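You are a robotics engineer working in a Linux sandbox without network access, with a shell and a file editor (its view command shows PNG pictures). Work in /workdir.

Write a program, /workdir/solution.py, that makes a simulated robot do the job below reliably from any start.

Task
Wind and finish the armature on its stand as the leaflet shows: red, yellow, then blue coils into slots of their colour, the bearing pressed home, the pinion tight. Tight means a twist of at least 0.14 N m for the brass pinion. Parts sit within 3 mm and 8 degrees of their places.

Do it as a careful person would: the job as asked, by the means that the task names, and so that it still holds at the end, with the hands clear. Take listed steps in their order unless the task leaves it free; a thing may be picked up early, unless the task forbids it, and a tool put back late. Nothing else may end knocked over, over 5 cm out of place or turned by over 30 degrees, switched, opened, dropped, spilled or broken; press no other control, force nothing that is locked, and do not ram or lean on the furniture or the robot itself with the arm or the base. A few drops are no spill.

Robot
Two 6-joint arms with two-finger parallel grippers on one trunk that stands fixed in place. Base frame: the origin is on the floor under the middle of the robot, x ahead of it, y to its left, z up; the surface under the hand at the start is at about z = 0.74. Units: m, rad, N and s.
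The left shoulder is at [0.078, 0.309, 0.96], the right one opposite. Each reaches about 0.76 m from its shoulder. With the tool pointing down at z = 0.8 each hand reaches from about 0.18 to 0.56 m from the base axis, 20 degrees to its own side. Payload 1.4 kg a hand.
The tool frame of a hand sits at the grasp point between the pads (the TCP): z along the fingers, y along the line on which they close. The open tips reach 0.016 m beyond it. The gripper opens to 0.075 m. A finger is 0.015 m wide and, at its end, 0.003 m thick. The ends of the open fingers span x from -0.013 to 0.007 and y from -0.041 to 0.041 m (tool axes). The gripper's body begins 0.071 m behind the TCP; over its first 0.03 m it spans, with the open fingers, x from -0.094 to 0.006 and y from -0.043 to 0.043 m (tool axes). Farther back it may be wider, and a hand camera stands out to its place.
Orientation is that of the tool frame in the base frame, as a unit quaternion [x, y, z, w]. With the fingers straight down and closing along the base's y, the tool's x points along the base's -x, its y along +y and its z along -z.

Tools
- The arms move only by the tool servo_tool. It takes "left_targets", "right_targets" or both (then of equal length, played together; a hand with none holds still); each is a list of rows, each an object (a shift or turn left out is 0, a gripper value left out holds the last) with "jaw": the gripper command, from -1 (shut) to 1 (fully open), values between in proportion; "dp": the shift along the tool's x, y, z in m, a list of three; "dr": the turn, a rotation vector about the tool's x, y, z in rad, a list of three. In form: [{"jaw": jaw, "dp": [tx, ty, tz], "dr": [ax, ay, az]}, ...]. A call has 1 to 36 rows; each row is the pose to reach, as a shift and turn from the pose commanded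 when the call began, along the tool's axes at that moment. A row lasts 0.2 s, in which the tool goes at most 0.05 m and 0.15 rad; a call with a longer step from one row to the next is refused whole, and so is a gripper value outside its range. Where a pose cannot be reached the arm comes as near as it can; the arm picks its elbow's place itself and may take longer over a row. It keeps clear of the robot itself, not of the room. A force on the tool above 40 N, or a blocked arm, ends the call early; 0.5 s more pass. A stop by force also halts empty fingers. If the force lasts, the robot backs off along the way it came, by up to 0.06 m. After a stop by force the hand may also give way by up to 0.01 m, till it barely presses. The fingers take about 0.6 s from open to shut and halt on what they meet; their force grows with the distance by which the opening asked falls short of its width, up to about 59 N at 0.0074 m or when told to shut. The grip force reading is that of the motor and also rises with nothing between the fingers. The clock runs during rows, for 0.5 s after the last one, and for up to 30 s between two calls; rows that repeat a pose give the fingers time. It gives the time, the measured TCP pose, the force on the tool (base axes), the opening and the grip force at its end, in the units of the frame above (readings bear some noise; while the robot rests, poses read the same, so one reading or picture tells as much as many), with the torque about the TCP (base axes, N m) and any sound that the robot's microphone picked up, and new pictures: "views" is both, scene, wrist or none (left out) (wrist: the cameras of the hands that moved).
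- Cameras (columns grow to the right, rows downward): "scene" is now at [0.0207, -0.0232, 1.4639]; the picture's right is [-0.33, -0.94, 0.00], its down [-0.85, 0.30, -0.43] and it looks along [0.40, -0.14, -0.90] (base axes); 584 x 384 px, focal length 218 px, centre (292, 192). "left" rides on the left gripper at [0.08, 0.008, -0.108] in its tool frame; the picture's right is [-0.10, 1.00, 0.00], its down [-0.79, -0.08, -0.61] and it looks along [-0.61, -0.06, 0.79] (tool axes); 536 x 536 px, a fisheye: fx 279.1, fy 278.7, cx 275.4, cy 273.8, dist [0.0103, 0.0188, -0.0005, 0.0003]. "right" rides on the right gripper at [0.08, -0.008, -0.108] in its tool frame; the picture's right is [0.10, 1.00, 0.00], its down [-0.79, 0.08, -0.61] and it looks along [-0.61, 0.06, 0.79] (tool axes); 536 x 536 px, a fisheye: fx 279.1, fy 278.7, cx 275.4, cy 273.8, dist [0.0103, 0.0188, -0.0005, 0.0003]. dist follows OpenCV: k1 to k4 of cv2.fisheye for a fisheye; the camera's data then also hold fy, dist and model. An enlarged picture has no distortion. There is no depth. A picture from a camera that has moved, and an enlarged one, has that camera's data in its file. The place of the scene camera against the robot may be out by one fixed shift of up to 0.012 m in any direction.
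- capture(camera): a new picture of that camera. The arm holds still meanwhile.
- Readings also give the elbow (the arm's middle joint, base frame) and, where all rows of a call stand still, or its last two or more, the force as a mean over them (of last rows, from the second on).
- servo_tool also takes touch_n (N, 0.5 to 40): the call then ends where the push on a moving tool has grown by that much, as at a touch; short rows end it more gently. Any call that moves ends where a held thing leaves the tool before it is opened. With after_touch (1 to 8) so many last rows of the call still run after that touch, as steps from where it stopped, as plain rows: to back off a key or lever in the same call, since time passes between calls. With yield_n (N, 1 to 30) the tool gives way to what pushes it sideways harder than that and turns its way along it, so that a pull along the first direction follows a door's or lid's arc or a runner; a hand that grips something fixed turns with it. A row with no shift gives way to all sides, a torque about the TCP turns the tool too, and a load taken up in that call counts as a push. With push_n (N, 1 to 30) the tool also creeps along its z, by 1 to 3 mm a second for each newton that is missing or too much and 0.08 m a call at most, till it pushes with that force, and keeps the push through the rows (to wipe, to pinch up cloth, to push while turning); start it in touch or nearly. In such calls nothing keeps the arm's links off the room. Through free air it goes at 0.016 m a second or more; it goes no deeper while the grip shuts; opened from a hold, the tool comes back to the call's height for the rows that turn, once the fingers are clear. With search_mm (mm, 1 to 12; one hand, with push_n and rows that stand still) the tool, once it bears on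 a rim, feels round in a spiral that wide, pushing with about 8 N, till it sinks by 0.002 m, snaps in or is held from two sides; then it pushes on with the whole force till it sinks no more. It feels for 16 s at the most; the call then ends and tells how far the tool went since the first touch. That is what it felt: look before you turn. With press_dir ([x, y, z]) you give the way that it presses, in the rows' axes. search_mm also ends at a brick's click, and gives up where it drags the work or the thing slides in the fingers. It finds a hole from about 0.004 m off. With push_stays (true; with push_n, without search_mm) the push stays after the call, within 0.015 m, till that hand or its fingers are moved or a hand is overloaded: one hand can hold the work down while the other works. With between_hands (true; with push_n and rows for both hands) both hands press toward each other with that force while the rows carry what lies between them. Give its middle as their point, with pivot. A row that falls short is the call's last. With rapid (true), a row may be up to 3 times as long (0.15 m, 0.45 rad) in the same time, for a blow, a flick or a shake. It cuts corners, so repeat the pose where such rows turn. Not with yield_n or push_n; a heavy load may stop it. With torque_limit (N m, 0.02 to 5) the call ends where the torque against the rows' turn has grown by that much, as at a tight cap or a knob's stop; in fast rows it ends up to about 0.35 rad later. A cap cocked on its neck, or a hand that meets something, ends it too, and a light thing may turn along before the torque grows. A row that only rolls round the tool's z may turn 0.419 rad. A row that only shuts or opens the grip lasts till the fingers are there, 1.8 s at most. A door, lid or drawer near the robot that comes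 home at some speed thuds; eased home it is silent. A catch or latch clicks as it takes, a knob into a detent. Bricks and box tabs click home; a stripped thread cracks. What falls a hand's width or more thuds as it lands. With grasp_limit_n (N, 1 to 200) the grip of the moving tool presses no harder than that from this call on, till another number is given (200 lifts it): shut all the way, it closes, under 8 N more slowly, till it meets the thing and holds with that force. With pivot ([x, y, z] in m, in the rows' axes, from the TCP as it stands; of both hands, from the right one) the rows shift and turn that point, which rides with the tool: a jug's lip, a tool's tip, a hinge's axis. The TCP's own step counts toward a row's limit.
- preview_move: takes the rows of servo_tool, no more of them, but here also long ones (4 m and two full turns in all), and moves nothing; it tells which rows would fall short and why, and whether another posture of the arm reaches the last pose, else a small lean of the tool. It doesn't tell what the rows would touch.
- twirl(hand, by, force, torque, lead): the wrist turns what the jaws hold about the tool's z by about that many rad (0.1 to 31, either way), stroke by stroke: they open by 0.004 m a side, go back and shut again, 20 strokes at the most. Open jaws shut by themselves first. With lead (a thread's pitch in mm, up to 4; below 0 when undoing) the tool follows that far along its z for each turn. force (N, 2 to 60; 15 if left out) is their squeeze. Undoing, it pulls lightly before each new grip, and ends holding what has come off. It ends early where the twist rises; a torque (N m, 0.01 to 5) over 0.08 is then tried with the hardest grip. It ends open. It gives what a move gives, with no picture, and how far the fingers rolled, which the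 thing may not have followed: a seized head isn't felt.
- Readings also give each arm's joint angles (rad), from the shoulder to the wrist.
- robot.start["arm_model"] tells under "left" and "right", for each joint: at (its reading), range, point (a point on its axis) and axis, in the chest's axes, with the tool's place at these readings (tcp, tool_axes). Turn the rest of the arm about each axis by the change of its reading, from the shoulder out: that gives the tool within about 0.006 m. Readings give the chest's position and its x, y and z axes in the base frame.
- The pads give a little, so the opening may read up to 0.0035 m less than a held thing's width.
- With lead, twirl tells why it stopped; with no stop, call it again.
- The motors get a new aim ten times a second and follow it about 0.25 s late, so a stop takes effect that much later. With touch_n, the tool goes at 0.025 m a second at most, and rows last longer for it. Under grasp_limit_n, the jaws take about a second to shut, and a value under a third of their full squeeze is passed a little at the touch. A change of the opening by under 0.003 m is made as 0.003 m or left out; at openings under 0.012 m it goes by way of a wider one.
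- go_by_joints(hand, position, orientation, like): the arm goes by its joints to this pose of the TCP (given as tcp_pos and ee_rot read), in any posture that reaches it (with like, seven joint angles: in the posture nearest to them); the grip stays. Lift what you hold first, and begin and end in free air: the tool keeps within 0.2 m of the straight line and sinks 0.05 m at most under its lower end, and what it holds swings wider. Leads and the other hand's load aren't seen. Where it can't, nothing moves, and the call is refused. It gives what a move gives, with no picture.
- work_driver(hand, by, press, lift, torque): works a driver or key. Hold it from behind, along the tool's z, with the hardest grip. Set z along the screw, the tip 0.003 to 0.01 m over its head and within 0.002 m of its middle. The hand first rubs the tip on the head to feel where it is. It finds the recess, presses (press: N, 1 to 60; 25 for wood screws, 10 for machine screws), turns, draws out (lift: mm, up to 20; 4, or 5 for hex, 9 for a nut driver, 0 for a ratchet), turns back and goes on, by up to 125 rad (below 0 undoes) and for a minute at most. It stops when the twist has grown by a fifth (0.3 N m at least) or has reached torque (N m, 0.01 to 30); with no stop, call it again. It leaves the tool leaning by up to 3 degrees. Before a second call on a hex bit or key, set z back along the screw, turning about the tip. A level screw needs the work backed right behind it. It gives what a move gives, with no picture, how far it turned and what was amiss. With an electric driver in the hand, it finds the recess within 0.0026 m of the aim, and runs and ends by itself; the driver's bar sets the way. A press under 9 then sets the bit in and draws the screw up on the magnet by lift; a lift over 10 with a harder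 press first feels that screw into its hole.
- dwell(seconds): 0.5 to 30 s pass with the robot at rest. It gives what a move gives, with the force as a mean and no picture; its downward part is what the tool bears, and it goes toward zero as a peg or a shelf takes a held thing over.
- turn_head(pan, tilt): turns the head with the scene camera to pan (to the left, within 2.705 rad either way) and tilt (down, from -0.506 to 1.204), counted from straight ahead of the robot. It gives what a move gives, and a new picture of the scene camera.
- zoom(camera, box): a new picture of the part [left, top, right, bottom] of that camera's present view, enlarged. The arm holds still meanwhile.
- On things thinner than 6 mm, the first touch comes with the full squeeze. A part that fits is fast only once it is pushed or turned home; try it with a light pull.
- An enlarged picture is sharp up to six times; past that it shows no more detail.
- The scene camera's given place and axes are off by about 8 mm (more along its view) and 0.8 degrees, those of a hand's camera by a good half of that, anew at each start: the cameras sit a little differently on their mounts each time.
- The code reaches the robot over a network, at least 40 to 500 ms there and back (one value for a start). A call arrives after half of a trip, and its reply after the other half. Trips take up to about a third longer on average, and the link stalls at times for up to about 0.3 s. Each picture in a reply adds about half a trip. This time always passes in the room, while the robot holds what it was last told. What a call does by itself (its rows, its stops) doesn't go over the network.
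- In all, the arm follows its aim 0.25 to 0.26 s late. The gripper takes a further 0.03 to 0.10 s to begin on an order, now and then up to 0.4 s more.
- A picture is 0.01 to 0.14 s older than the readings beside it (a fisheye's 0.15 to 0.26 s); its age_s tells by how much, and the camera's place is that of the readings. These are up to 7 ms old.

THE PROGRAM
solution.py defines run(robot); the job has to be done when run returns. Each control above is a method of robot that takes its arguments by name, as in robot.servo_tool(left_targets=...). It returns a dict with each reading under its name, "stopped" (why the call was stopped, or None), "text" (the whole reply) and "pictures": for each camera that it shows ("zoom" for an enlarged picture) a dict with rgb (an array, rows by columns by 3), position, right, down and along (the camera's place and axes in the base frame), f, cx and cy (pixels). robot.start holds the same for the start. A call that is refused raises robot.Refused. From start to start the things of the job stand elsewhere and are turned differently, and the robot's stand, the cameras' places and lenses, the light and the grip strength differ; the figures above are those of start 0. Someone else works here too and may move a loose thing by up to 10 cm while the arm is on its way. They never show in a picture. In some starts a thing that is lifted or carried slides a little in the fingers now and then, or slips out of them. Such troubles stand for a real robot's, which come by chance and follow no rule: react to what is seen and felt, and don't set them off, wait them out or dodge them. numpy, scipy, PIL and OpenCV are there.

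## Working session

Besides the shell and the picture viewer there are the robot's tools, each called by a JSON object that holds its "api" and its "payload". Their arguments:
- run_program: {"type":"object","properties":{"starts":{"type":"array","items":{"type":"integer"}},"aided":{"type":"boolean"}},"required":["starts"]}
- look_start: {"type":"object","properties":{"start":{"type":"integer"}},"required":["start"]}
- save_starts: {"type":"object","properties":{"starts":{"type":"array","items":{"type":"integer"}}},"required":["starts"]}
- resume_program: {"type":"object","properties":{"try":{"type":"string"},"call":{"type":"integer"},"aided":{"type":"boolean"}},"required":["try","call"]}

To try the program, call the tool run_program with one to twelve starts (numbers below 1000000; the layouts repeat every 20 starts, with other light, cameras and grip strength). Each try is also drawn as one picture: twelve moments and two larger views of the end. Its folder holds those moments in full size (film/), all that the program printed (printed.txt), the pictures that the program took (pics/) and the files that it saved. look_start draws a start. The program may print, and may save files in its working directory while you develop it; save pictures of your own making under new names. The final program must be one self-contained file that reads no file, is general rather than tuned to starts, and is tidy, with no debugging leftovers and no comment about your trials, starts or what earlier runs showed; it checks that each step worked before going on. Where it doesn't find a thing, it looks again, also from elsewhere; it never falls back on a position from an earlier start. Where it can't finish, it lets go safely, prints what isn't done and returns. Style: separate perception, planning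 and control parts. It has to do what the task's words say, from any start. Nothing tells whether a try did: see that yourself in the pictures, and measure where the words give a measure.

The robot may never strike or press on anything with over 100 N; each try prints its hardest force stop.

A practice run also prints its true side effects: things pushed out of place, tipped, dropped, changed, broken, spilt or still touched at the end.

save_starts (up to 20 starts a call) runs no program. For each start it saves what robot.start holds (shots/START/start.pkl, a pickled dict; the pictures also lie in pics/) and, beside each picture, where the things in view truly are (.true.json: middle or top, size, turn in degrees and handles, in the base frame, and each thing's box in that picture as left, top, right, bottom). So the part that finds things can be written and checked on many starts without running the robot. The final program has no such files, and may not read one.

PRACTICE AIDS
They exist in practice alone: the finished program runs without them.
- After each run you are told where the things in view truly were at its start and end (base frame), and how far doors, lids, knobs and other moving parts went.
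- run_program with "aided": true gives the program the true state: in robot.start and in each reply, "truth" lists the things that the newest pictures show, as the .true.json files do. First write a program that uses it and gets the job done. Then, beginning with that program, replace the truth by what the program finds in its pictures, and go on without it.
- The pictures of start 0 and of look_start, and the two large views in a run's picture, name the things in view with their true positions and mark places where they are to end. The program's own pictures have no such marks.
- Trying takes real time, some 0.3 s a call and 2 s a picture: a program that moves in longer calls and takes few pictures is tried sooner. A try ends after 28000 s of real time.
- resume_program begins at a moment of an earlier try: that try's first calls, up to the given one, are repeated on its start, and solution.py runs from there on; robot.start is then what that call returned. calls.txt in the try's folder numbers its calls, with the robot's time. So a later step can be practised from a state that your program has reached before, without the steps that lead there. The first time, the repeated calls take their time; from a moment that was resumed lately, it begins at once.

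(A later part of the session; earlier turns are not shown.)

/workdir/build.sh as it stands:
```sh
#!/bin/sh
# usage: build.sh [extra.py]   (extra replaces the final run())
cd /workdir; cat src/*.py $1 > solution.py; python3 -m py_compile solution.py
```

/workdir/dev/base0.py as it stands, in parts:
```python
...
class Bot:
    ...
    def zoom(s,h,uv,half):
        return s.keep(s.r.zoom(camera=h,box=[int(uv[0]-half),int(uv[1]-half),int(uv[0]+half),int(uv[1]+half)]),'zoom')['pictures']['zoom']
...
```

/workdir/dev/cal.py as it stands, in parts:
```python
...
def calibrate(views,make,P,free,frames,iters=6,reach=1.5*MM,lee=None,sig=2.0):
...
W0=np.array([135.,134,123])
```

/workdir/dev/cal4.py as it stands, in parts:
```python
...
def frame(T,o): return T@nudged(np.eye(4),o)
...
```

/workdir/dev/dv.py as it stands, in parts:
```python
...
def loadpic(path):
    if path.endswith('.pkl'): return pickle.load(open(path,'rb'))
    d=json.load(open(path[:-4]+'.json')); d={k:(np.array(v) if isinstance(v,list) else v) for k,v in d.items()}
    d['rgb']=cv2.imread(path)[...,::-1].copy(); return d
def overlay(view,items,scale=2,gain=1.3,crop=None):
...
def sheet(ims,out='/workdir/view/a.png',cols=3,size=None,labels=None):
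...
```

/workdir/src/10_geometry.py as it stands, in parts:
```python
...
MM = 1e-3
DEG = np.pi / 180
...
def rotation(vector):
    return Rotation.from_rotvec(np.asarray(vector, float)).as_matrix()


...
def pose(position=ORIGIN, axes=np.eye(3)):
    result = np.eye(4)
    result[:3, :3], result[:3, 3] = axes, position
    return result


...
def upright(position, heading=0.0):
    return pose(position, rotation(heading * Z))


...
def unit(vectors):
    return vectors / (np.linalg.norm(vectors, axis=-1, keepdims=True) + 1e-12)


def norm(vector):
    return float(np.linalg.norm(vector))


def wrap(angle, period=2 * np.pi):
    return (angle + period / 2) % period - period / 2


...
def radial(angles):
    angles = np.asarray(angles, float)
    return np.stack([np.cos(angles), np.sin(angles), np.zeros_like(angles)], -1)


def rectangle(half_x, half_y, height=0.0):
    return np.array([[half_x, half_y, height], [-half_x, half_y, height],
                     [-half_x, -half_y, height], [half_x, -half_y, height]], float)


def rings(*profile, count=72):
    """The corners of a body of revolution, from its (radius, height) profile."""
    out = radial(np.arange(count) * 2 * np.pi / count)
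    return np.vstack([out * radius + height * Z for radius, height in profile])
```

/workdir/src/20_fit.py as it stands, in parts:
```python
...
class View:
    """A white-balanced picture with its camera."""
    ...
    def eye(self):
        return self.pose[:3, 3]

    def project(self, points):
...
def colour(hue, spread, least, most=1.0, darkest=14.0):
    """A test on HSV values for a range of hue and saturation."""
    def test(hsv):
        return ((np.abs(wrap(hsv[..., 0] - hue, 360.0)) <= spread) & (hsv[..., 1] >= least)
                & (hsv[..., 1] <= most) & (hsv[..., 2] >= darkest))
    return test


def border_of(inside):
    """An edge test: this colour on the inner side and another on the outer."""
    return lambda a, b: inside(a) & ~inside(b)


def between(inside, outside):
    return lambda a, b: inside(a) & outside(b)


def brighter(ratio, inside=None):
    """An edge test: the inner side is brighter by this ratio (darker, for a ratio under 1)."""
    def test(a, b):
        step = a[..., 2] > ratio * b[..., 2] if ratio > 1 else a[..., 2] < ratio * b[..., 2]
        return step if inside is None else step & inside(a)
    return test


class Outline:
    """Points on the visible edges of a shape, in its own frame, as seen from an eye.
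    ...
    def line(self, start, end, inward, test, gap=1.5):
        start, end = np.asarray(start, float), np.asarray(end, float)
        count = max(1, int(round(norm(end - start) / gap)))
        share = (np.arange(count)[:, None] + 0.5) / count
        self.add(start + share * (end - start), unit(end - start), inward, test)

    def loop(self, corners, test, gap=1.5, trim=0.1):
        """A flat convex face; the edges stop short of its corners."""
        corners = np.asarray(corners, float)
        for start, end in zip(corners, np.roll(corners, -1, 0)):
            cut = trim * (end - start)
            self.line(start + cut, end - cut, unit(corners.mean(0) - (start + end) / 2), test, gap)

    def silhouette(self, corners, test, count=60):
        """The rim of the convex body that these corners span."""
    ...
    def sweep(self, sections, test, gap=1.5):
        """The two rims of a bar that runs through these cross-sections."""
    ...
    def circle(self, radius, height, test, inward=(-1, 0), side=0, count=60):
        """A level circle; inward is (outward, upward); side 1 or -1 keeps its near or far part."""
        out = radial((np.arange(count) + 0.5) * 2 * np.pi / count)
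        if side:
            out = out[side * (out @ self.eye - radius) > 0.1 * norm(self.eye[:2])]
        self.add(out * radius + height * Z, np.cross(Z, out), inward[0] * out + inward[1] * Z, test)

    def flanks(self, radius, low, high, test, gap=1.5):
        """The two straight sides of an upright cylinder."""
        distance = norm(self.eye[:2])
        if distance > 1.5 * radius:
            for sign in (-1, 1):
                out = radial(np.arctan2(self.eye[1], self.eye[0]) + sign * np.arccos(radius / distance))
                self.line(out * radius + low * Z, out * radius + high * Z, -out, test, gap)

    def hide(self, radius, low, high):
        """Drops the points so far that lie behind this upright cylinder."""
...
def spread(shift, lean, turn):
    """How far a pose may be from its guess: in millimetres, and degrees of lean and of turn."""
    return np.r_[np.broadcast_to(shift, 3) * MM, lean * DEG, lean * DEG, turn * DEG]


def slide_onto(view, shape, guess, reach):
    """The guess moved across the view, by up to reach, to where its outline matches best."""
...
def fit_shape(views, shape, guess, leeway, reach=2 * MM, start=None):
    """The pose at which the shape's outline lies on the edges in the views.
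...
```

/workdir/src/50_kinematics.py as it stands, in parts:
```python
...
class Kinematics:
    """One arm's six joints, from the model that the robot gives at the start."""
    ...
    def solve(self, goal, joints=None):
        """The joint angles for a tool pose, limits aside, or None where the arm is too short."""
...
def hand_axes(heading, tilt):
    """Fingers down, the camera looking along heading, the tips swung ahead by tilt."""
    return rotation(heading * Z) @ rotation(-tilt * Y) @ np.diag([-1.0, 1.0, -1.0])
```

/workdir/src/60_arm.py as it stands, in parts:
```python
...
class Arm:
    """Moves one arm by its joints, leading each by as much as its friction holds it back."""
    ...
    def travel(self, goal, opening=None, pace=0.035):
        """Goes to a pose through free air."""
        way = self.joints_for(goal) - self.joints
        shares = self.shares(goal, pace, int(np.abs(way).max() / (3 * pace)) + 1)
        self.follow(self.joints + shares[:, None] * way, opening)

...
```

View /workdir/view/a.png

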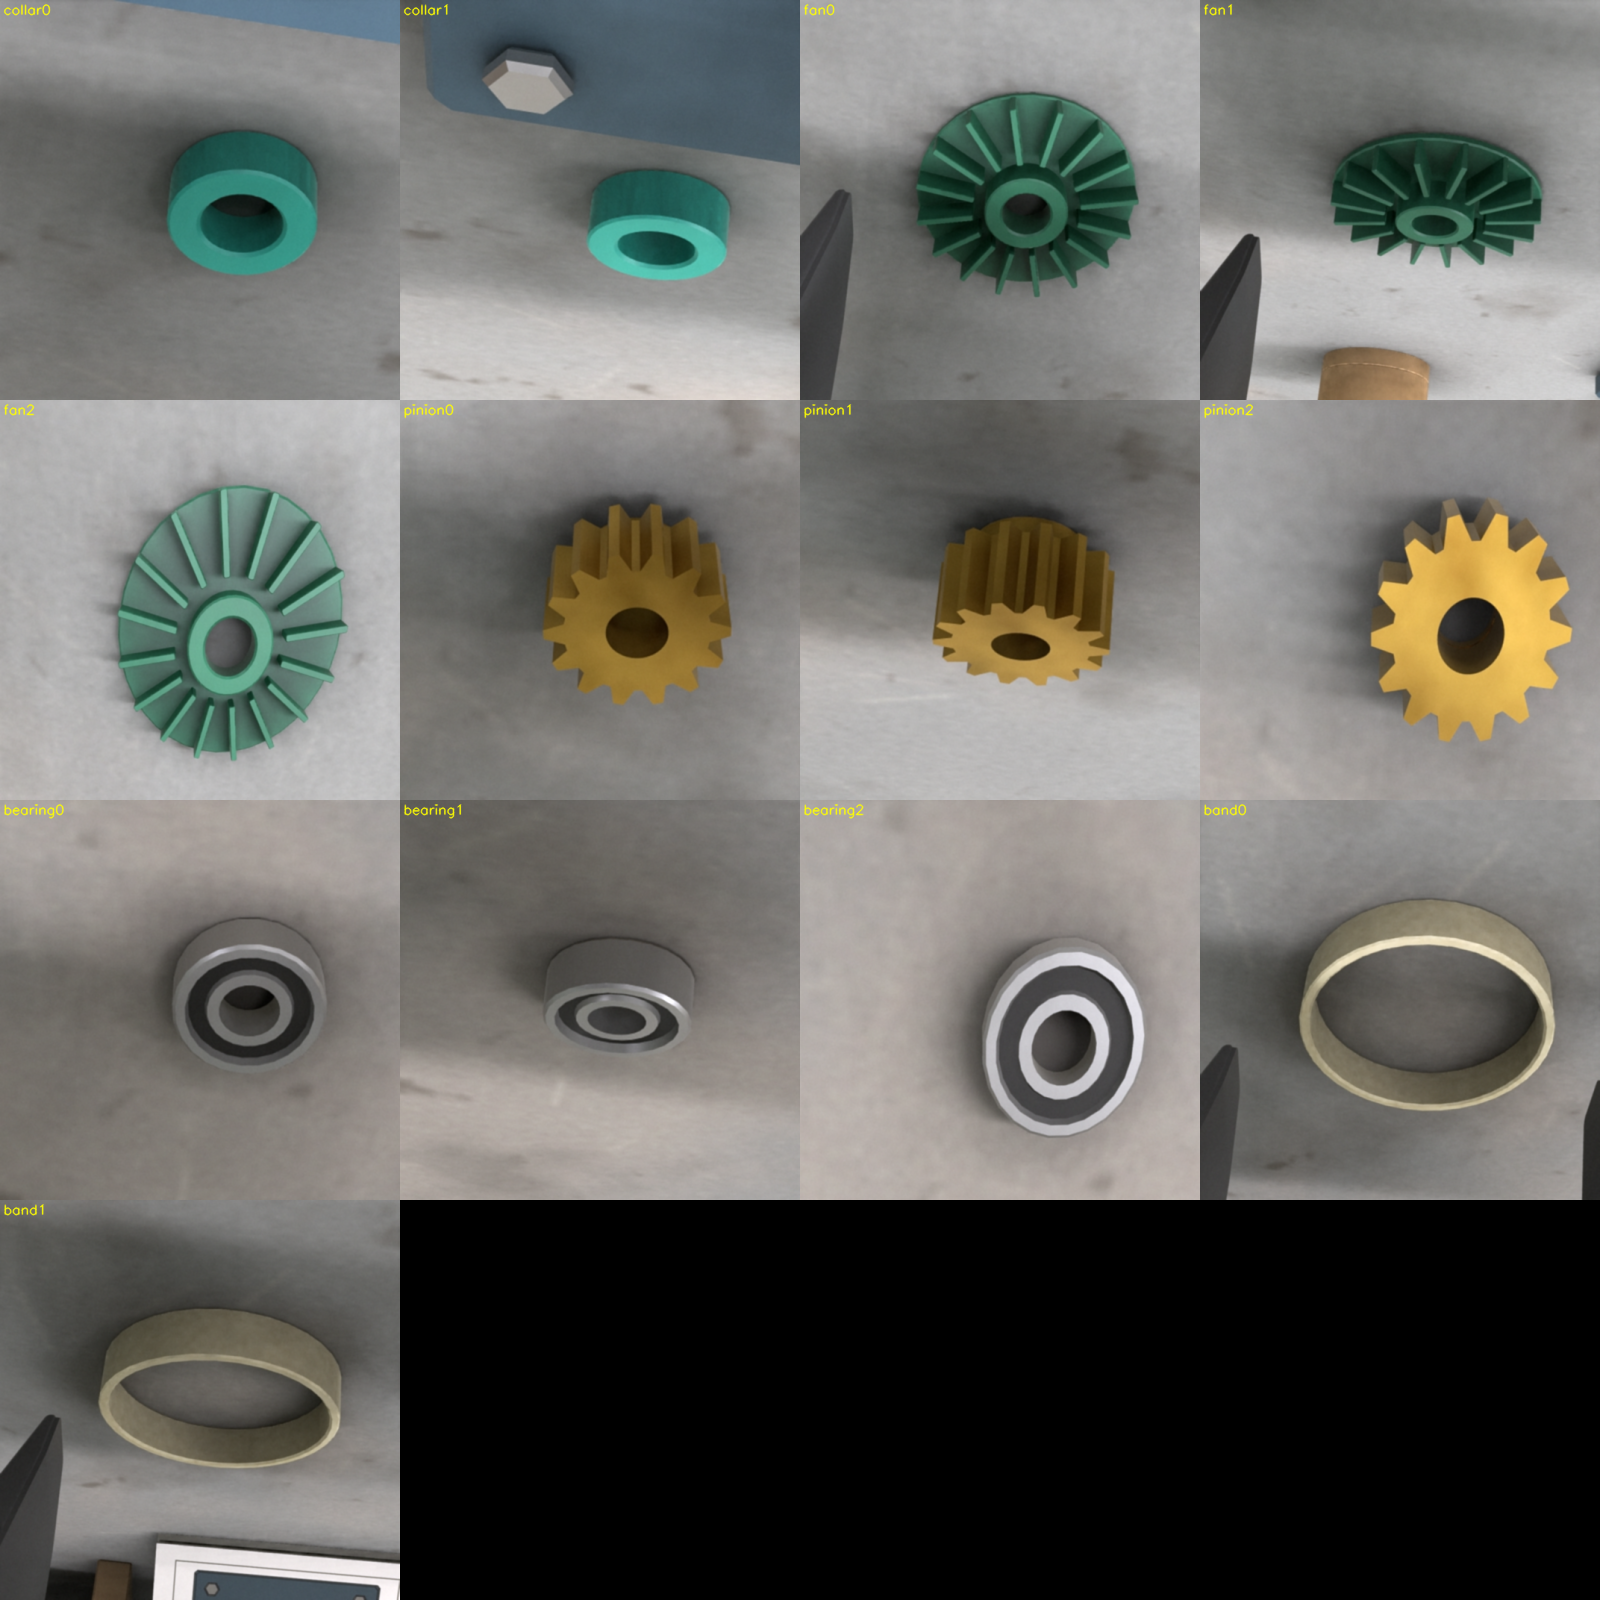

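```bash
cd /workdir; cat > dev/cal6.py <<'E'
exec(open('/workdir/dev/cal.py').read())
import sys
is_teal=colour(168,14,0.4); is_green=colour(150,16,0.25); is_brass=colour(41,7,0.5); is_cream=colour(50,16,0.14,0.45)
TE,GE,BE,CE=map(border_of,(is_teal,is_green,is_brass,is_cream))
LT,DK=brighter(1.15),brighter(0.87)
def collar(P):
    def shape(eye):
        o=Outline(eye); o.silhouette(rings((P['R']-0.3,0),(P['R'],0.3),(P['R'],P['h']-0.3),(P['R']-0.3,P['h'])),TE)
        o.circle(P['r2'],P['h']-0.15,LT,side=1); o.circle(P['r'],P['h']-0.2,DK); return o
    return shape
def fan(P):
    def shape(eye):
        o=Outline(eye); o.circle(P['R'],0,GE,(-1,1),side=1,count=120); o.circle(P['hub'],P['h'],LT,count=40); o.circle(P['r'],P['h']-0.2,DK,count=40)
        for out in radial(np.arange(14)*np.pi/7):
            across=np.cross(Z,out)
            for s in (-1,1): o.line(out*14+s*P['t']*across+P['hb']*Z,out*25+s*P['t']*across+P['hb']*Z,-s*across,LT,2.5)
            o.line(out*P['Rb']-0.3*across+P['hb']*Z,out*P['Rb']+0.3*across+P['hb']*Z,-out,GE if out@o.eye<0 else LT)
        return o
    return shape
def pinion(P):
    def shape(eye):
        o=Outline(eye); o.circle(P['r'],P['h'],DK,count=40)
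        for out in radial(np.arange(14)*np.pi/7):
            ac=np.cross(Z,out); top=P['h']*Z; test=BE if out@unit(o.eye*[1,1,0])<-0.3 else LT
            for s in (-1,1): o.line(out*10.3+s*P['w0']*ac+top,out*12.2+s*P['w1']*ac+top,-s*ac,test,0.8)
            o.line(out*P['R']-0.5*ac+top,out*P['R']+0.5*ac+top,-out,test,0.5)
            if out@unit(o.eye*[1,1,0])>0.6: o.line(out*P['R']-0.5*ac+P['low']*Z,out*P['R']+0.5*ac+P['low']*Z,Z,BE,0.5)
        return o
    return shape
SEAL=brighter(0.7)
def bearing(P):
    def shape(eye):
        o=Outline(eye); o.circle(P['ro'],P['h'],SEAL,side=1); o.circle(P['ro'],P['zs'],SEAL,side=-1)
        o.circle(P['ri'],P['h'],SEAL,(1,0),side=-1,count=40); o.circle(P['ri'],P['zs'],SEAL,(1,0),side=1,count=40); o.circle(P['r'],P['h']-0.2,DK,count=30)
        o.silhouette(rings((P['R']-0.3,0),(P['R'],0.3),(P['R'],P['h']-0.3),(P['R']-0.3,P['h'])),ANY); return o
    return shape
ANY=lambda a,b: np.abs(a[...,2]-b[...,2])>0.06*b[...,2]
def band(P):
    def shape(eye):
        o=Outline(eye); o.silhouette(rings((P['R']-0.3,0),(P['R'],0.3),(P['R'],P['h']-0.3),(P['R']-0.3,P['h'])),CE,100)
        o.circle(P['r'],P['h'],CE,(1,0),side=1); o.circle(P['r2'],P['h']-0.2,LT,side=1); o.circle(P['r'],P['h']-0.2,LT,(1,0),side=-1); return o
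    return shape
ALL=dict(collar=(collar,2,dict(R=10,h=8,r=5.8,r2=10),[0.541,-0.127],'R'),fan=(fan,3,dict(R=26,hub=9.5,h=10,r=5.8,t=0.7,hb=8,Rb=26),[0.365,-0.255],'R'),
 pinion=(pinion,3,dict(r=4.1,h=17,w0=1.5,w1=0.8,R=12.5,low=4),[0.394,-0.352],'R'),bearing=(bearing,3,dict(ro=8.8,ri=6,h=8,zs=7.3,r=4.1,R=10.5),[0.405,-0.44],'R'),band=(band,2,dict(R=29.5,h=12,r=27.3,r2=29.5),[0.587,-0.376],'R'))
ims=[]
for name,(make,n,P,xy,fix) in ALL.items():
    print(name); views=[View(loadpic(f'runs/005_start0/{name}{i}.pkl'),W0) for i in range(n)]; fr=[]
    for v in views:
        best=None
        for a in (range(0,26,4) if name in('fan','pinion') else [0]):
          for dz in (-0.006,0.002):
            g,s=slide_onto(v,make(P),upright([*xy,0.74+dz],a*DEG),0.02); f=fit_shape([v],make(P),g,spread(10,2,6),2*MM)
            if best is None or f.share>best.share: best=f
        fr.append(best.pose)
    fr=calibrate(views,make,P,[k for k in P if k!=fix],fr,8,1*MM,spread(20,3,10))
    ims+=[overlay(v,[(make(P),f)],crop=20) for v,f in zip(views,fr)]
    v=views[0]
sheet([cv2.resize(i,None,fx=380/max(i.shape),fy=380/max(i.shape)) for i in ims],cols=4)
E
python3 dev/cal6.py | cut -c1-200; python3 - <<'E'
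import json,glob
seen={}
for f in glob.glob('/workdir/shots/*/pics/*.true.json'):
    for t in json.load(open(f))['things']: seen.setdefault(t['name'],t)
for k in ('binding band','shaft collar','cooling fan','ball bearing','brass pinion'): print(seen[k])
E
```

```text
collar
{'h': '7.24+-0.02', 'r': '5.50+-0.01', 'r2': '9.96+-0.01'}
[ 534.078 -121.97   748.292] [ 1.875  0.003 -8.422] 1.00 [0.168 0.032 0.154] [0.2   0.211 2.94 ]
[ 530.763 -119.738  746.765] [ 2.674 -0.336  9.309] 0.95 [0.279 0.035 0.139] [0.167 0.242 3.857]
fan
{'hub': '9.74+-0.01', 'h': '9.15+-0.06', 'r': '5.72+-0.01', 't': '0.70+-0.01', 'hb': '7.00+-0.06', 'Rb': '25.87+-0.04'}
[ 360.214 -249.256  745.799] [1.306 1.408 0.895] 0.57 [0.115 0.06  0.163] [0.384 0.326 0.228]
[ 357.661 -248.015  743.284] [ 2.496  1.323 19.821] 0.51 [0.324 0.056 0.176] [0.181 0.199 0.231]
[ 362.433 -245.982  745.515] [0.482 2.665 2.423] 0.47 [0.045 0.08  0.196] [0.554 0.397 0.152]
pinion
{'r': '4.17+-0.00', 'h': '16.80+-0.56', 'w0': '1.46+-0.01', 'w1': '0.83+-0.01', 'low': '4.22+-0.56'}
[ 389.078 -347.591  747.098] [ 0.556  0.88  -5.716] 0.88 [0.143 0.062 0.175] [0.203 0.164 0.094]
[ 386.454 -348.081  743.641] [ 2.212  0.637 -5.218] 0.89 [0.303 0.047 0.149] [0.116 0.11  0.12 ]
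[ 391.309 -342.916  747.963] [ 0.911  0.911 -5.78 ] 0.96 [0.146 0.131 0.17 ] [0.427 0.423 0.073]
bearing
{'ro': '9.06+-0.01', 'ri': '5.97+-0.01', 'h': '8.39+-0.02', 'zs': '7.15+-0.02', 'r': '4.31+-0.01'}
[ 402.372 -434.851  743.297] [ 1.097  3.332 31.35 ] 0.63 [0.173 0.053 0.249] [0.459 0.246 5.078]
[ 404.937 -435.603  739.132] [  2.015   0.886 -19.717] 0.63 [0.426 0.056 0.229] [0.239 0.361 5.626]
[ 404.705 -429.741  742.019] [ 4.094 -3.665 -7.511] 0.73 [0.061 0.079 0.156] [0.616 0.421 3.36 ]
band
{'h': '11.14+-0.02', 'r': '26.91+-0.01', 'r2': '29.16+-0.02'}
[ 584.508 -369.346  743.603] [ 1.635 -0.56  28.978] 0.94 [0.102 0.028 0.094] [0.11  0.11  1.464]
[ 583.767 -372.779  743.106] [ 2.254 -0.096  0.664] 0.94 [0.156 0.032 0.083] [0.081 0.116 1.889]
{'name': 'binding band', 'centre': [0.549, -0.379, 0.746], 'size': [0.059, 0.059, 0.012], 'yaw': -127.0, 'tilt': 0, 'foot_top_z': [0.74, 0.752]}
{'name': 'shaft collar', 'centre': [0.322, -0.123, 0.744], 'size': [0.02, 0.02, 0.008], 'yaw': -88.0, 'tilt': 0, 'foot_top_z': [0.74, 0.748], 'box': [311, 235, 317, 242]}
{'name': 'cooling fan', 'centre': [0.375, -0.262, 0.745], 'size': [0.052, 0.052, 0.01], 'yaw': -71.0, 'tilt': 0, 'foot_top_z': [0.74, 0.75], 'box': [343, 211, 359, 226]}
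{'name': 'ball bearing', 'centre': [0.364, -0.346, 0.744], 'size': [0.021, 0.021, 0.008], 'yaw': -111.0, 'tilt': 0, 'foot_top_z': [0.74, 0.748], 'box': [372, 215, 379, 221]}
{'name': 'brass pinion', 'centre': [0.625, -0.439, 0.749], 'size': [0.025, 0.025, 0.017], 'yaw': -65.0, 'tilt': 0, 'foot_top_z': [0.74, 0.757], 'box': [373, 153, 381, 161]}
```

View /workdir/view/a.png

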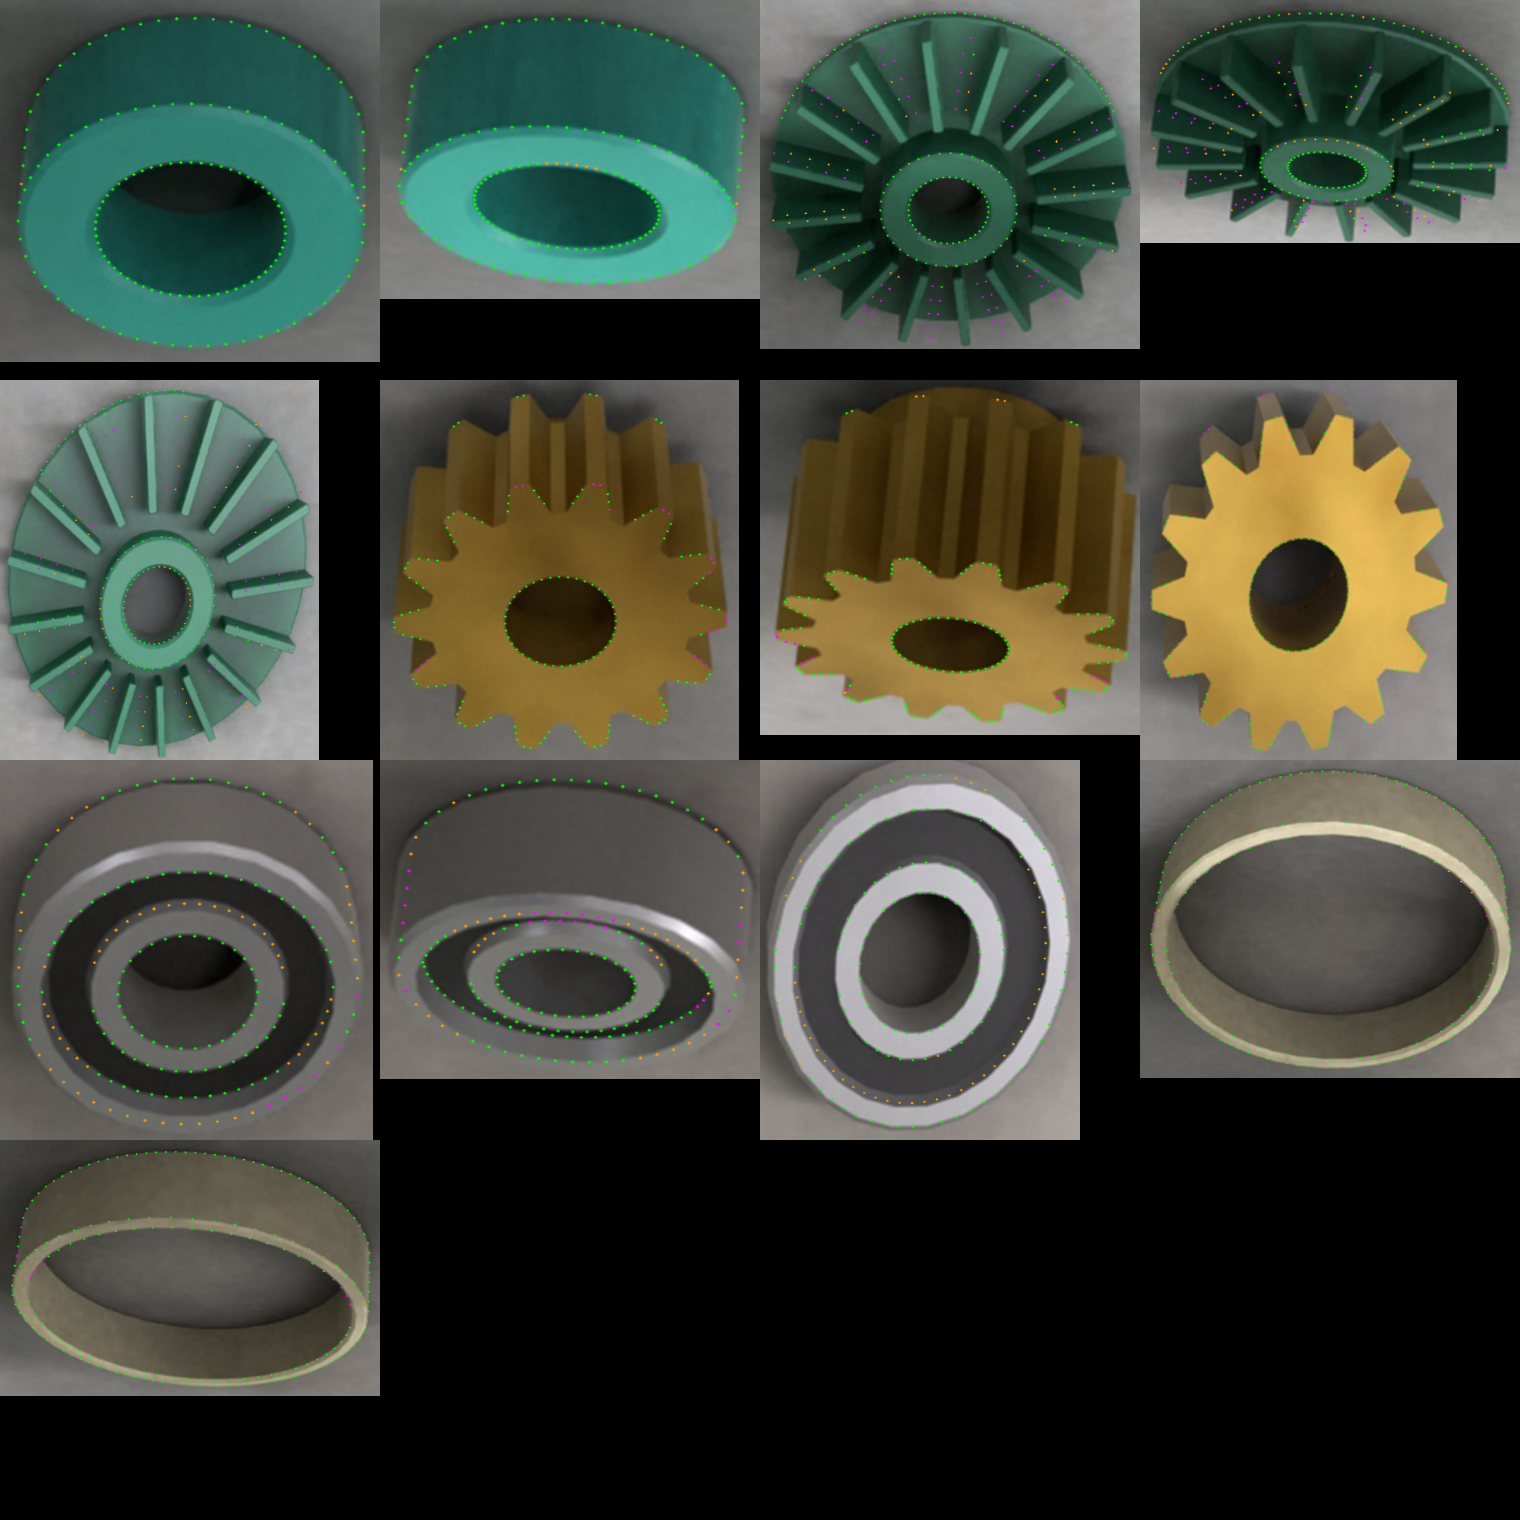

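```bash
cd /workdir; cat > dev/t.py <<'E'
exec(open('/workdir/dev/dv.py').read())
st=pickle.load(open('shots/0/start.pkl','rb')); K=Kinematics(st,'right')
for z in (0.905,0.915,0.925,0.935):
    print(z,' '.join('%d:%.0f/%.0f'%(h,*np.degrees(K.solve(pose([0.45,-0.1,z],hand_axes(h*DEG,0)))[[3,5]])) for h in range(-90,151,20)))
print([ (s,pickle.load(open(f'shots/{s}/start.pkl','rb'))['chest position']) for s in range(0,20,3)])
import json
for s in range(20):
    th={t['name']:t for f in glob.glob(f'shots/{s}/pics/*.true.json') for t in json.load(open(f))['things']}
    print(s,' '.join('%s(%.2f,%.2f)'%(k.split()[1][:4],*th[k]['centre'][:2]) for k in ('unwound core','binding band','shaft collar','cooling fan','ball bearing','brass pinion') if k in th))
E
python3 dev/t.py
```

```text
0.905 -90:69/112 -70:71/91 -50:74/72 -30:77/53 -10:80/34 10:82/16 30:82/-3 50:81/-21 70:79/-39 90:76/-58 110:73/-77 130:71/-97 150:68/-118
0.915 -90:71/112 -70:73/91 -50:76/72 -30:79/53 -10:82/34 10:85/16 30:85/-3 50:84/-21 70:82/-39 90:79/-58 110:75/-77 130:73/-97 150:71/-118
0.925 -90:73/112 -70:76/91 -50:79/72 -30:82/53 -10:85/34 10:88/16 30:88/-3 50:87/-21 70:84/-39 90:81/-58 110:78/-77 130:75/-97 150:73/-118
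0.935 -90:75/112 -70:78/91 -50:81/72 -30:85/53 -10:88/34 10:91/16 30:92/-3 50:90/-21 70:87/-39 90:84/-58 110:80/-77 130:77/-97 150:75/-118
[(0, [0.0, 0.0, 0.9599]), (3, [0.0001, 0.0, 0.9599]), (6, [-0.0001, 0.0, 0.96]), (9, [0.0001, 0.0, 0.9599]), (12, [-0.0001, -0.0, 0.9598]), (15, [-0.0001, 0.0001, 0.96]), (18, [0.0, 0.0001, 0.9601])]
0 core(0.53,-0.26) band(0.59,-0.38) coll(0.54,-0.13) fan(0.36,-0.26) bear(0.41,-0.44) pini(0.39,-0.35)
1 core(0.53,-0.26) band(0.52,-0.42) coll(0.34,-0.12) fan(0.43,-0.28) bear(0.46,-0.44) pini(0.39,-0.36)
2 core(0.53,-0.26) band(0.47,-0.40) coll(0.32,-0.11) fan(0.34,-0.21) bear(0.37,-0.32) pini(0.56,-0.46)
3 core(0.53,-0.26) band(0.55,-0.38) coll(0.32,-0.12) fan(0.38,-0.26) bear(0.36,-0.35) pini(0.62,-0.44)
4 core(0.53,-0.26) band(0.54,-0.41) coll(0.54,-0.16) fan(0.43,-0.31) bear(0.39,-0.43) pini(0.40,-0.49)
5 core(0.53,-0.26) band(0.52,-0.35) coll(0.56,-0.10) fan(0.35,-0.28) bear(0.49,-0.44) pini(0.64,-0.40)
6 core(0.53,-0.26) band(0.60,-0.40) coll(0.41,-0.21) fan(0.42,-0.28) bear(0.49,-0.42) pini(0.43,-0.39)
7 core(0.53,-0.26) band(0.53,-0.36) coll(0.54,-0.09) fan(0.41,-0.36) bear(0.35,-0.27) pini(0.54,-0.45)
8 core(0.53,-0.26) band(0.55,-0.42) coll(0.42,-0.26) fan(0.47,-0.36) bear(0.40,-0.40) pini(0.39,-0.48)
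9 core(0.53,-0.26) band(0.50,-0.37) coll(0.33,-0.10) fan(0.37,-0.20) bear(0.36,-0.34) pini(0.43,-0.42)
10 core(0.53,-0.26) band(0.58,-0.38) coll(0.34,-0.18) fan(0.34,-0.31) bear(0.45,-0.39) pini(0.46,-0.44)
11 core(0.53,-0.26) band(0.57,-0.36) coll(0.45,-0.24) fan(0.38,-0.34) bear(0.37,-0.42) pini(0.55,-0.46)
12 core(0.53,-0.26) band(0.52,-0.43) coll(0.55,-0.15) fan(0.37,-0.21) bear(0.45,-0.41) pini(0.60,-0.43)
13 core(0.53,-0.26) band(0.43,-0.28) coll(0.57,-0.10) fan(0.34,-0.27) bear(0.34,-0.33) pini(0.52,-0.48)
14 core(0.53,-0.26) band(0.59,-0.36) coll(0.36,-0.15) fan(0.44,-0.31) bear(0.48,-0.43) pini(0.41,-0.41)
15 core(0.53,-0.26) band(0.55,-0.35) coll(0.56,-0.10) fan(0.46,-0.36) bear(0.34,-0.41) pini(0.52,-0.46)
16 core(0.53,-0.26) band(0.47,-0.39) coll(0.30,-0.10) fan(0.45,-0.28) bear(0.38,-0.27) pini(0.39,-0.40)
17 core(0.53,-0.26) band(0.53,-0.40) coll(0.37,-0.10) fan(0.34,-0.25) bear(0.41,-0.39) pini(0.40,-0.49)
18 core(0.53,-0.26) band(0.63,-0.35) coll(0.56,-0.18) fan(0.37,-0.23) bear(0.45,-0.41) pini(0.39,-0.39)
19 core(0.53,-0.26) band(0.49,-0.42) coll(0.56,-0.10) fan(0.39,-0.32) bear(0.42,-0.40) pini(0.63,-0.37)
```

```bash
cd /workdir; cat > src/30_shapes.py <<'E'
# ======================================================================================
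# Perception: the shapes of the things (millimetres, each in its own frame, z up)
# ======================================================================================

is_red = colour(0, 11, 0.45)
is_yellow = colour(50, 9, 0.55)
is_blue = colour(222, 14, 0.45)
is_stand_blue = colour(203, 22, 0.17, 0.75)
is_copper = colour(20, 10, 0.45)
is_wood = colour(32, 9, 0.27, 0.68)
is_teal = colour(168, 13, 0.35)
is_green = colour(148, 18, 0.2, darkest=8)
is_brass = colour(41, 8, 0.45)
is_cream = colour(50, 18, 0.13, 0.48)
COIL_COLOURS = {"red": is_red, "yellow": is_yellow, "blue": is_blue}

LIGHTER, DARKER, MUCH_DARKER = brighter(1.15), brighter(0.87), brighter(0.72)
EDGE_OF = {tint: border_of(tint) for tint in (is_red, is_yellow, is_blue, is_stand_blue, is_wood,
                                              is_teal, is_green, is_brass, is_cream)}
HOLE_IN = {tint: between(tint, 0.7) for tint in (is_red, is_yellow, is_blue, is_wood)}
BOSS_FOOT, BOSS_RIM = brighter(0.9, is_stand_blue), brighter(1.15, is_stand_blue)


def on_stand(inner, outer):
    return ~is_stand_blue(inner) & is_stand_blue(outer)


def copper_edge(inner, outer):
    other = (outer[..., 1] < inner[..., 1] - 0.13) | (np.abs(wrap(outer[..., 0] - inner[..., 0], 360.0)) > 13)
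    return is_copper(inner) & other


def any_edge(inner, outer):
    return (np.abs(inner[..., 2] - outer[..., 2]) > 0.08 * outer[..., 2]) | (outer[..., 1] > inner[..., 1] + 0.15)


def fingers_shape(opening, eye):
    """Both fingers at this opening, in the tool's frame."""
    outline, half = Outline(eye), opening / MM / 2
    for side in (-1, 1):
        outer = [(6, side * (half + y), z) for y, z in ((2.94, 14.5), (7.66, -12), (11.78, -22), (16.77, -34))]
        inner = [(x, side * (half + y), z) for x, y, z in ((-4, -0.2, 13), (-15.4, 0.2, 5), (-24.2, 0.7, -5), (-41.9, 1.8, -27))]
        for corners, inward in ((outer, -side * Y), (inner, side * Y)):
            for start, end in zip(corners, corners[1:]):
                outline.line(start, end, inward, MUCH_DARKER)
        outline.line((5.5, side * (half + 0.9), 16), (5.5, side * (half + 2.1), 16), -Z, MUCH_DARKER, 0.3)
    return outline


def stand_shape(eye):
    """Origin on the bench under the socket; the socket's slot runs along y."""
    outline = Outline(eye)
    outline.silhouette(np.vstack([rectangle(50 - dx, 60 - dy, z) for dx, dy, z in (
        (0, 2.5, 0), (2.5, 0, 0), (0, 2.5, 6.9), (2.5, 0, 6.9), (1.8, 1.8, 10.6))]), EDGE_OF[is_stand_blue], 150)
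    for corner in rectangle(38, 48):
        outline.silhouette(corner + rings((4.2, 10.6), (4.2, 13.2), (3.6, 13.8), count=6)[:, [1, 0, 2]], on_stand, 18)
    outline.hide(20, 0, 40)
    outline.circle(20.1, 10.6, BOSS_FOOT, (0, 1), side=1)
    outline.circle(20.1, 32.1, BOSS_RIM, side=1)
    outline.silhouette(np.vstack([rectangle(10.5 - cut, 14.9 - cut, z) for cut, z in ((0, 32.3), (0, 39.7), (2.5, 42.2))]),
                       on_stand, 50)
    return outline


SLOTS = [(rotation((75 + 30 * k) * DEG * Z), list(COIL_COLOURS)[k // 2 % 3]) for k in range(12)]


def core_shape(eye):
    """Origin on the axis at the slots' tops; the cross pin and the red slots lie along y."""
    outline = Outline(eye)
    steepness = outline.eye[2] / norm(outline.eye)
    for axes, name in SLOTS:
        tint, (out, side, _) = COIL_COLOURS[name], axes.T
        if steepness > 0.25:
            outline.line(axes @ (16.84, -3.5, 0), axes @ (16.84, 3.5, 0), out, EDGE_OF[tint], 1.3)
            for sign in (-1, 1):
                outline.line(axes @ (19.8, sign * 4.83, 0), axes @ (28, sign * 4.83, 0), -sign * side, EDGE_OF[tint], 1.3)
        if steepness > 0.5:
            outline.loop((rectangle(3.78, 2.37, -1.14) + 23 * X) @ axes.T, HOLE_IN[tint], 1.5, 0.15)
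        if out @ (outline.eye - 30 * out) > 0.3 * norm(outline.eye[:2]):
            outline.line(axes @ (30, -1.7, -26.3), axes @ (30, 1.7, -26.3), Z, EDGE_OF[tint], 1)
            for sign in (-1, 1):
                outline.line(axes @ (30, sign * 2.53, -2), axes @ (30, sign * 2.53, -25.3), -sign * side, EDGE_OF[tint], 2)
    outline.hide(7, 0, 70)
    return outline


COIL_HEIGHTS = {"red": 45.0, "yellow": 53.0, "blue": 61.0}
LEG = 22.22


def bar_section(middle, wide, half_wide, half_thick, rounding, thick=Y):
    angles = (np.arange(16) + 0.5) * np.pi / 8
    u = np.sign(np.cos(angles)) * (half_wide - rounding) + rounding * np.cos(angles)
    v = np.sign(np.sin(angles)) * (half_thick - rounding) + rounding * np.sin(angles)
    return np.asarray(middle, float) + np.outer(u, wide) + np.outer(v, thick)


def add_coil(outline, name, low):
    head, edge = COIL_HEIGHTS[name] - 3.38, EDGE_OF[COIL_COLOURS[name]]
    for side in (-1, 1):
        spine = [((side * LEG, 0, low), side * X)]
        for angle, bow in ((0, 0), (30, 0), (60, 0.26), (90, 1.64)):
            out = side * np.cos(angle * DEG) * X + np.sin(angle * DEG) * Z
            spine.append(((side * (LEG - 7.05), bow, head - 7.05) + 7.05 * out, out))
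        spine.append(((side * 10.9, 2.96, head), Z))
        outline.sweep([bar_section(middle, wide, 2.99, 1.78, 0.9) for middle, wide in spine], copper_edge)
    sleeve = [bar_section((9.92 * t, 4.4 - t * t, head), Z, 3.38, 1.94, 0, unit(0.2 * t * X + Y)) for t in np.linspace(-1, 1, 5)]
    outline.sweep(sleeve, edge, 1.2)
    for side, corners in ((-1, sleeve[0][::4]), (1, sleeve[-1][::4])):
        sight = unit(outline.eye - corners.mean(0))
        for start, end in zip(corners, np.roll(corners, -1, 0)):
            if unit((start + end) / 2 - corners.mean(0)) @ sight > 0.3 and abs(sight[0]) < 0.6:
                outline.line(0.85 * start + 0.15 * end, 0.15 * start + 0.85 * end, -side * X, edge, 1.0)


def coil_shape(name, low, eye):
    """Origin between the legs' ends, the head bowed toward y; the legs show from low upward."""
    outline = Outline(eye)
    add_coil(outline, name, low)
    return outline


RACK_PLACES = 42.0 * (np.arange(6) - 2.5)
RACK_FLOOR, RACK_TOP = 6.0, 22.05


def rack_shape(empty, eye):
    """Origin on the bench under its middle, long along y; the holes of the empty places show."""
    outline = Outline(eye)
    outline.silhouette(np.vstack([rectangle(35.9, 125.7, z) for z in (0, RACK_TOP)]), EDGE_OF[is_wood], 260)
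    for place, y in enumerate(RACK_PLACES):
        for x in (-LEG, LEG):
            corners = rectangle(4.5, 3.31, RACK_TOP) + (x, y, 0)
            if place in empty:
                outline.loop(corners, HOLE_IN[is_wood], 0.7, 0.08)
            else:
                outline.line(corners[0], corners[3], -X, HOLE_IN[is_wood], 1.2)
                outline.line(corners[1], corners[2], X, HOLE_IN[is_wood], 1.2)
    return outline


def tube(radius, height, cut=0.3):
    return rings((radius - cut, 0), (radius, cut), (radius, height - cut), (radius - cut, height))


def band_shape(eye):
    outline = Outline(eye)
    outline.silhouette(tube(29.5, 11.14), EDGE_OF[is_cream], 100)
    outline.circle(26.91, 11.14, EDGE_OF[is_cream], (1, 0), side=1)
    outline.circle(29.16, 10.94, LIGHTER, side=1)
    outline.circle(26.91, 10.94, LIGHTER, (1, 0), side=-1)
    return outline


def collar_shape(eye):
    outline = Outline(eye)
    outline.silhouette(tube(10, 7.24), EDGE_OF[is_teal])
    outline.circle(9.96, 7.09, LIGHTER, side=1)
    outline.circle(5.5, 7.04, DARKER)
    return outline


def fan_shape(eye):
    outline = Outline(eye)
    outline.circle(26, 0, EDGE_OF[is_green], (-1, 1), side=1, count=160)
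    outline.flanks(26, 0, 6, EDGE_OF[is_green], 1)
    outline.circle(9.74, 9.15, LIGHTER, count=40)
    outline.circle(5.72, 8.95, DARKER, count=40)
    return outline


def bearing_shape(eye):
    outline = Outline(eye)
    outline.circle(9.06, 8.39, MUCH_DARKER, side=1)
    outline.circle(9.06, 7.15, MUCH_DARKER, side=-1)
    outline.circle(5.97, 8.39, MUCH_DARKER, (1, 0), side=-1, count=40)
    outline.circle(5.97, 7.15, MUCH_DARKER, (1, 0), side=1, count=40)
    outline.circle(4.31, 8.19, DARKER, count=30)
    outline.silhouette(tube(10.5, 8.39), any_edge, 40)
    return outline


def pinion_shape(eye):
    outline, top = Outline(eye), 16.8 * Z
    outline.circle(4.17, top[2], DARKER, count=40)
    for out in radial(np.arange(14) * np.pi / 7):
        across, nearness = np.cross(Z, out), out @ unit(outline.eye * (1, 1, 0))
        edge = EDGE_OF[is_brass] if nearness < -0.3 else LIGHTER
        for side in (-1, 1):
            outline.line(10.3 * out + 1.46 * side * across + top, 12.2 * out + 0.83 * side * across + top, -side * across, edge, 0.8)
        tip = np.array([12.5 * out - 0.5 * across, 12.5 * out + 0.5 * across])
        outline.line(*(tip + top), -out, edge, 0.5)
        if nearness > 0.6:
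            outline.line(*(tip + 4.22 * Z), Z, EDGE_OF[is_brass], 0.5)
    return outline


E
python3 - <<'E'
s=open('/workdir/src/20_fit.py').read()
s=s.replace('''def between(inside, outside):
    return lambda a, b: inside(a) & outside(b)
''','''def between(outside, ratio):
    """An edge test: this colour on the outer side, and the inner side darker by this ratio."""
    return lambda a, b: outside(b) & (a[..., 2] < ratio * b[..., 2])
''')
open('/workdir/src/20_fit.py','w').write(s)
E
cat > dev/e7.py <<'E'
import pickle
def run(robot):
    R=Arm(robot,'right')
    R.travel(pose([0.22,-0.52,1.02],hand_axes(-45*DEG,10*DEG)))
    p=robot.turn_head(pan=-0.2,tilt=0.8)['pictures']['scene']; v=View(p); out=[p]
    for pt,h in (([0.47,-0.1,0.76],150),([0.47,-0.33,0.75],85),([0.47,-0.05,0.76],85)):
        u=v.project(np.array(pt)); out.append(robot.zoom(camera='scene',box=[int(u[0]-h),int(u[1]-h*384/584),int(u[0]+h),int(u[1]+h*384/584)])['pictures']['zoom'])
    pickle.dump(out,open('survey.pkl','wb'))
E
./build.sh dev/e7.py
```

```text
(no output)
```

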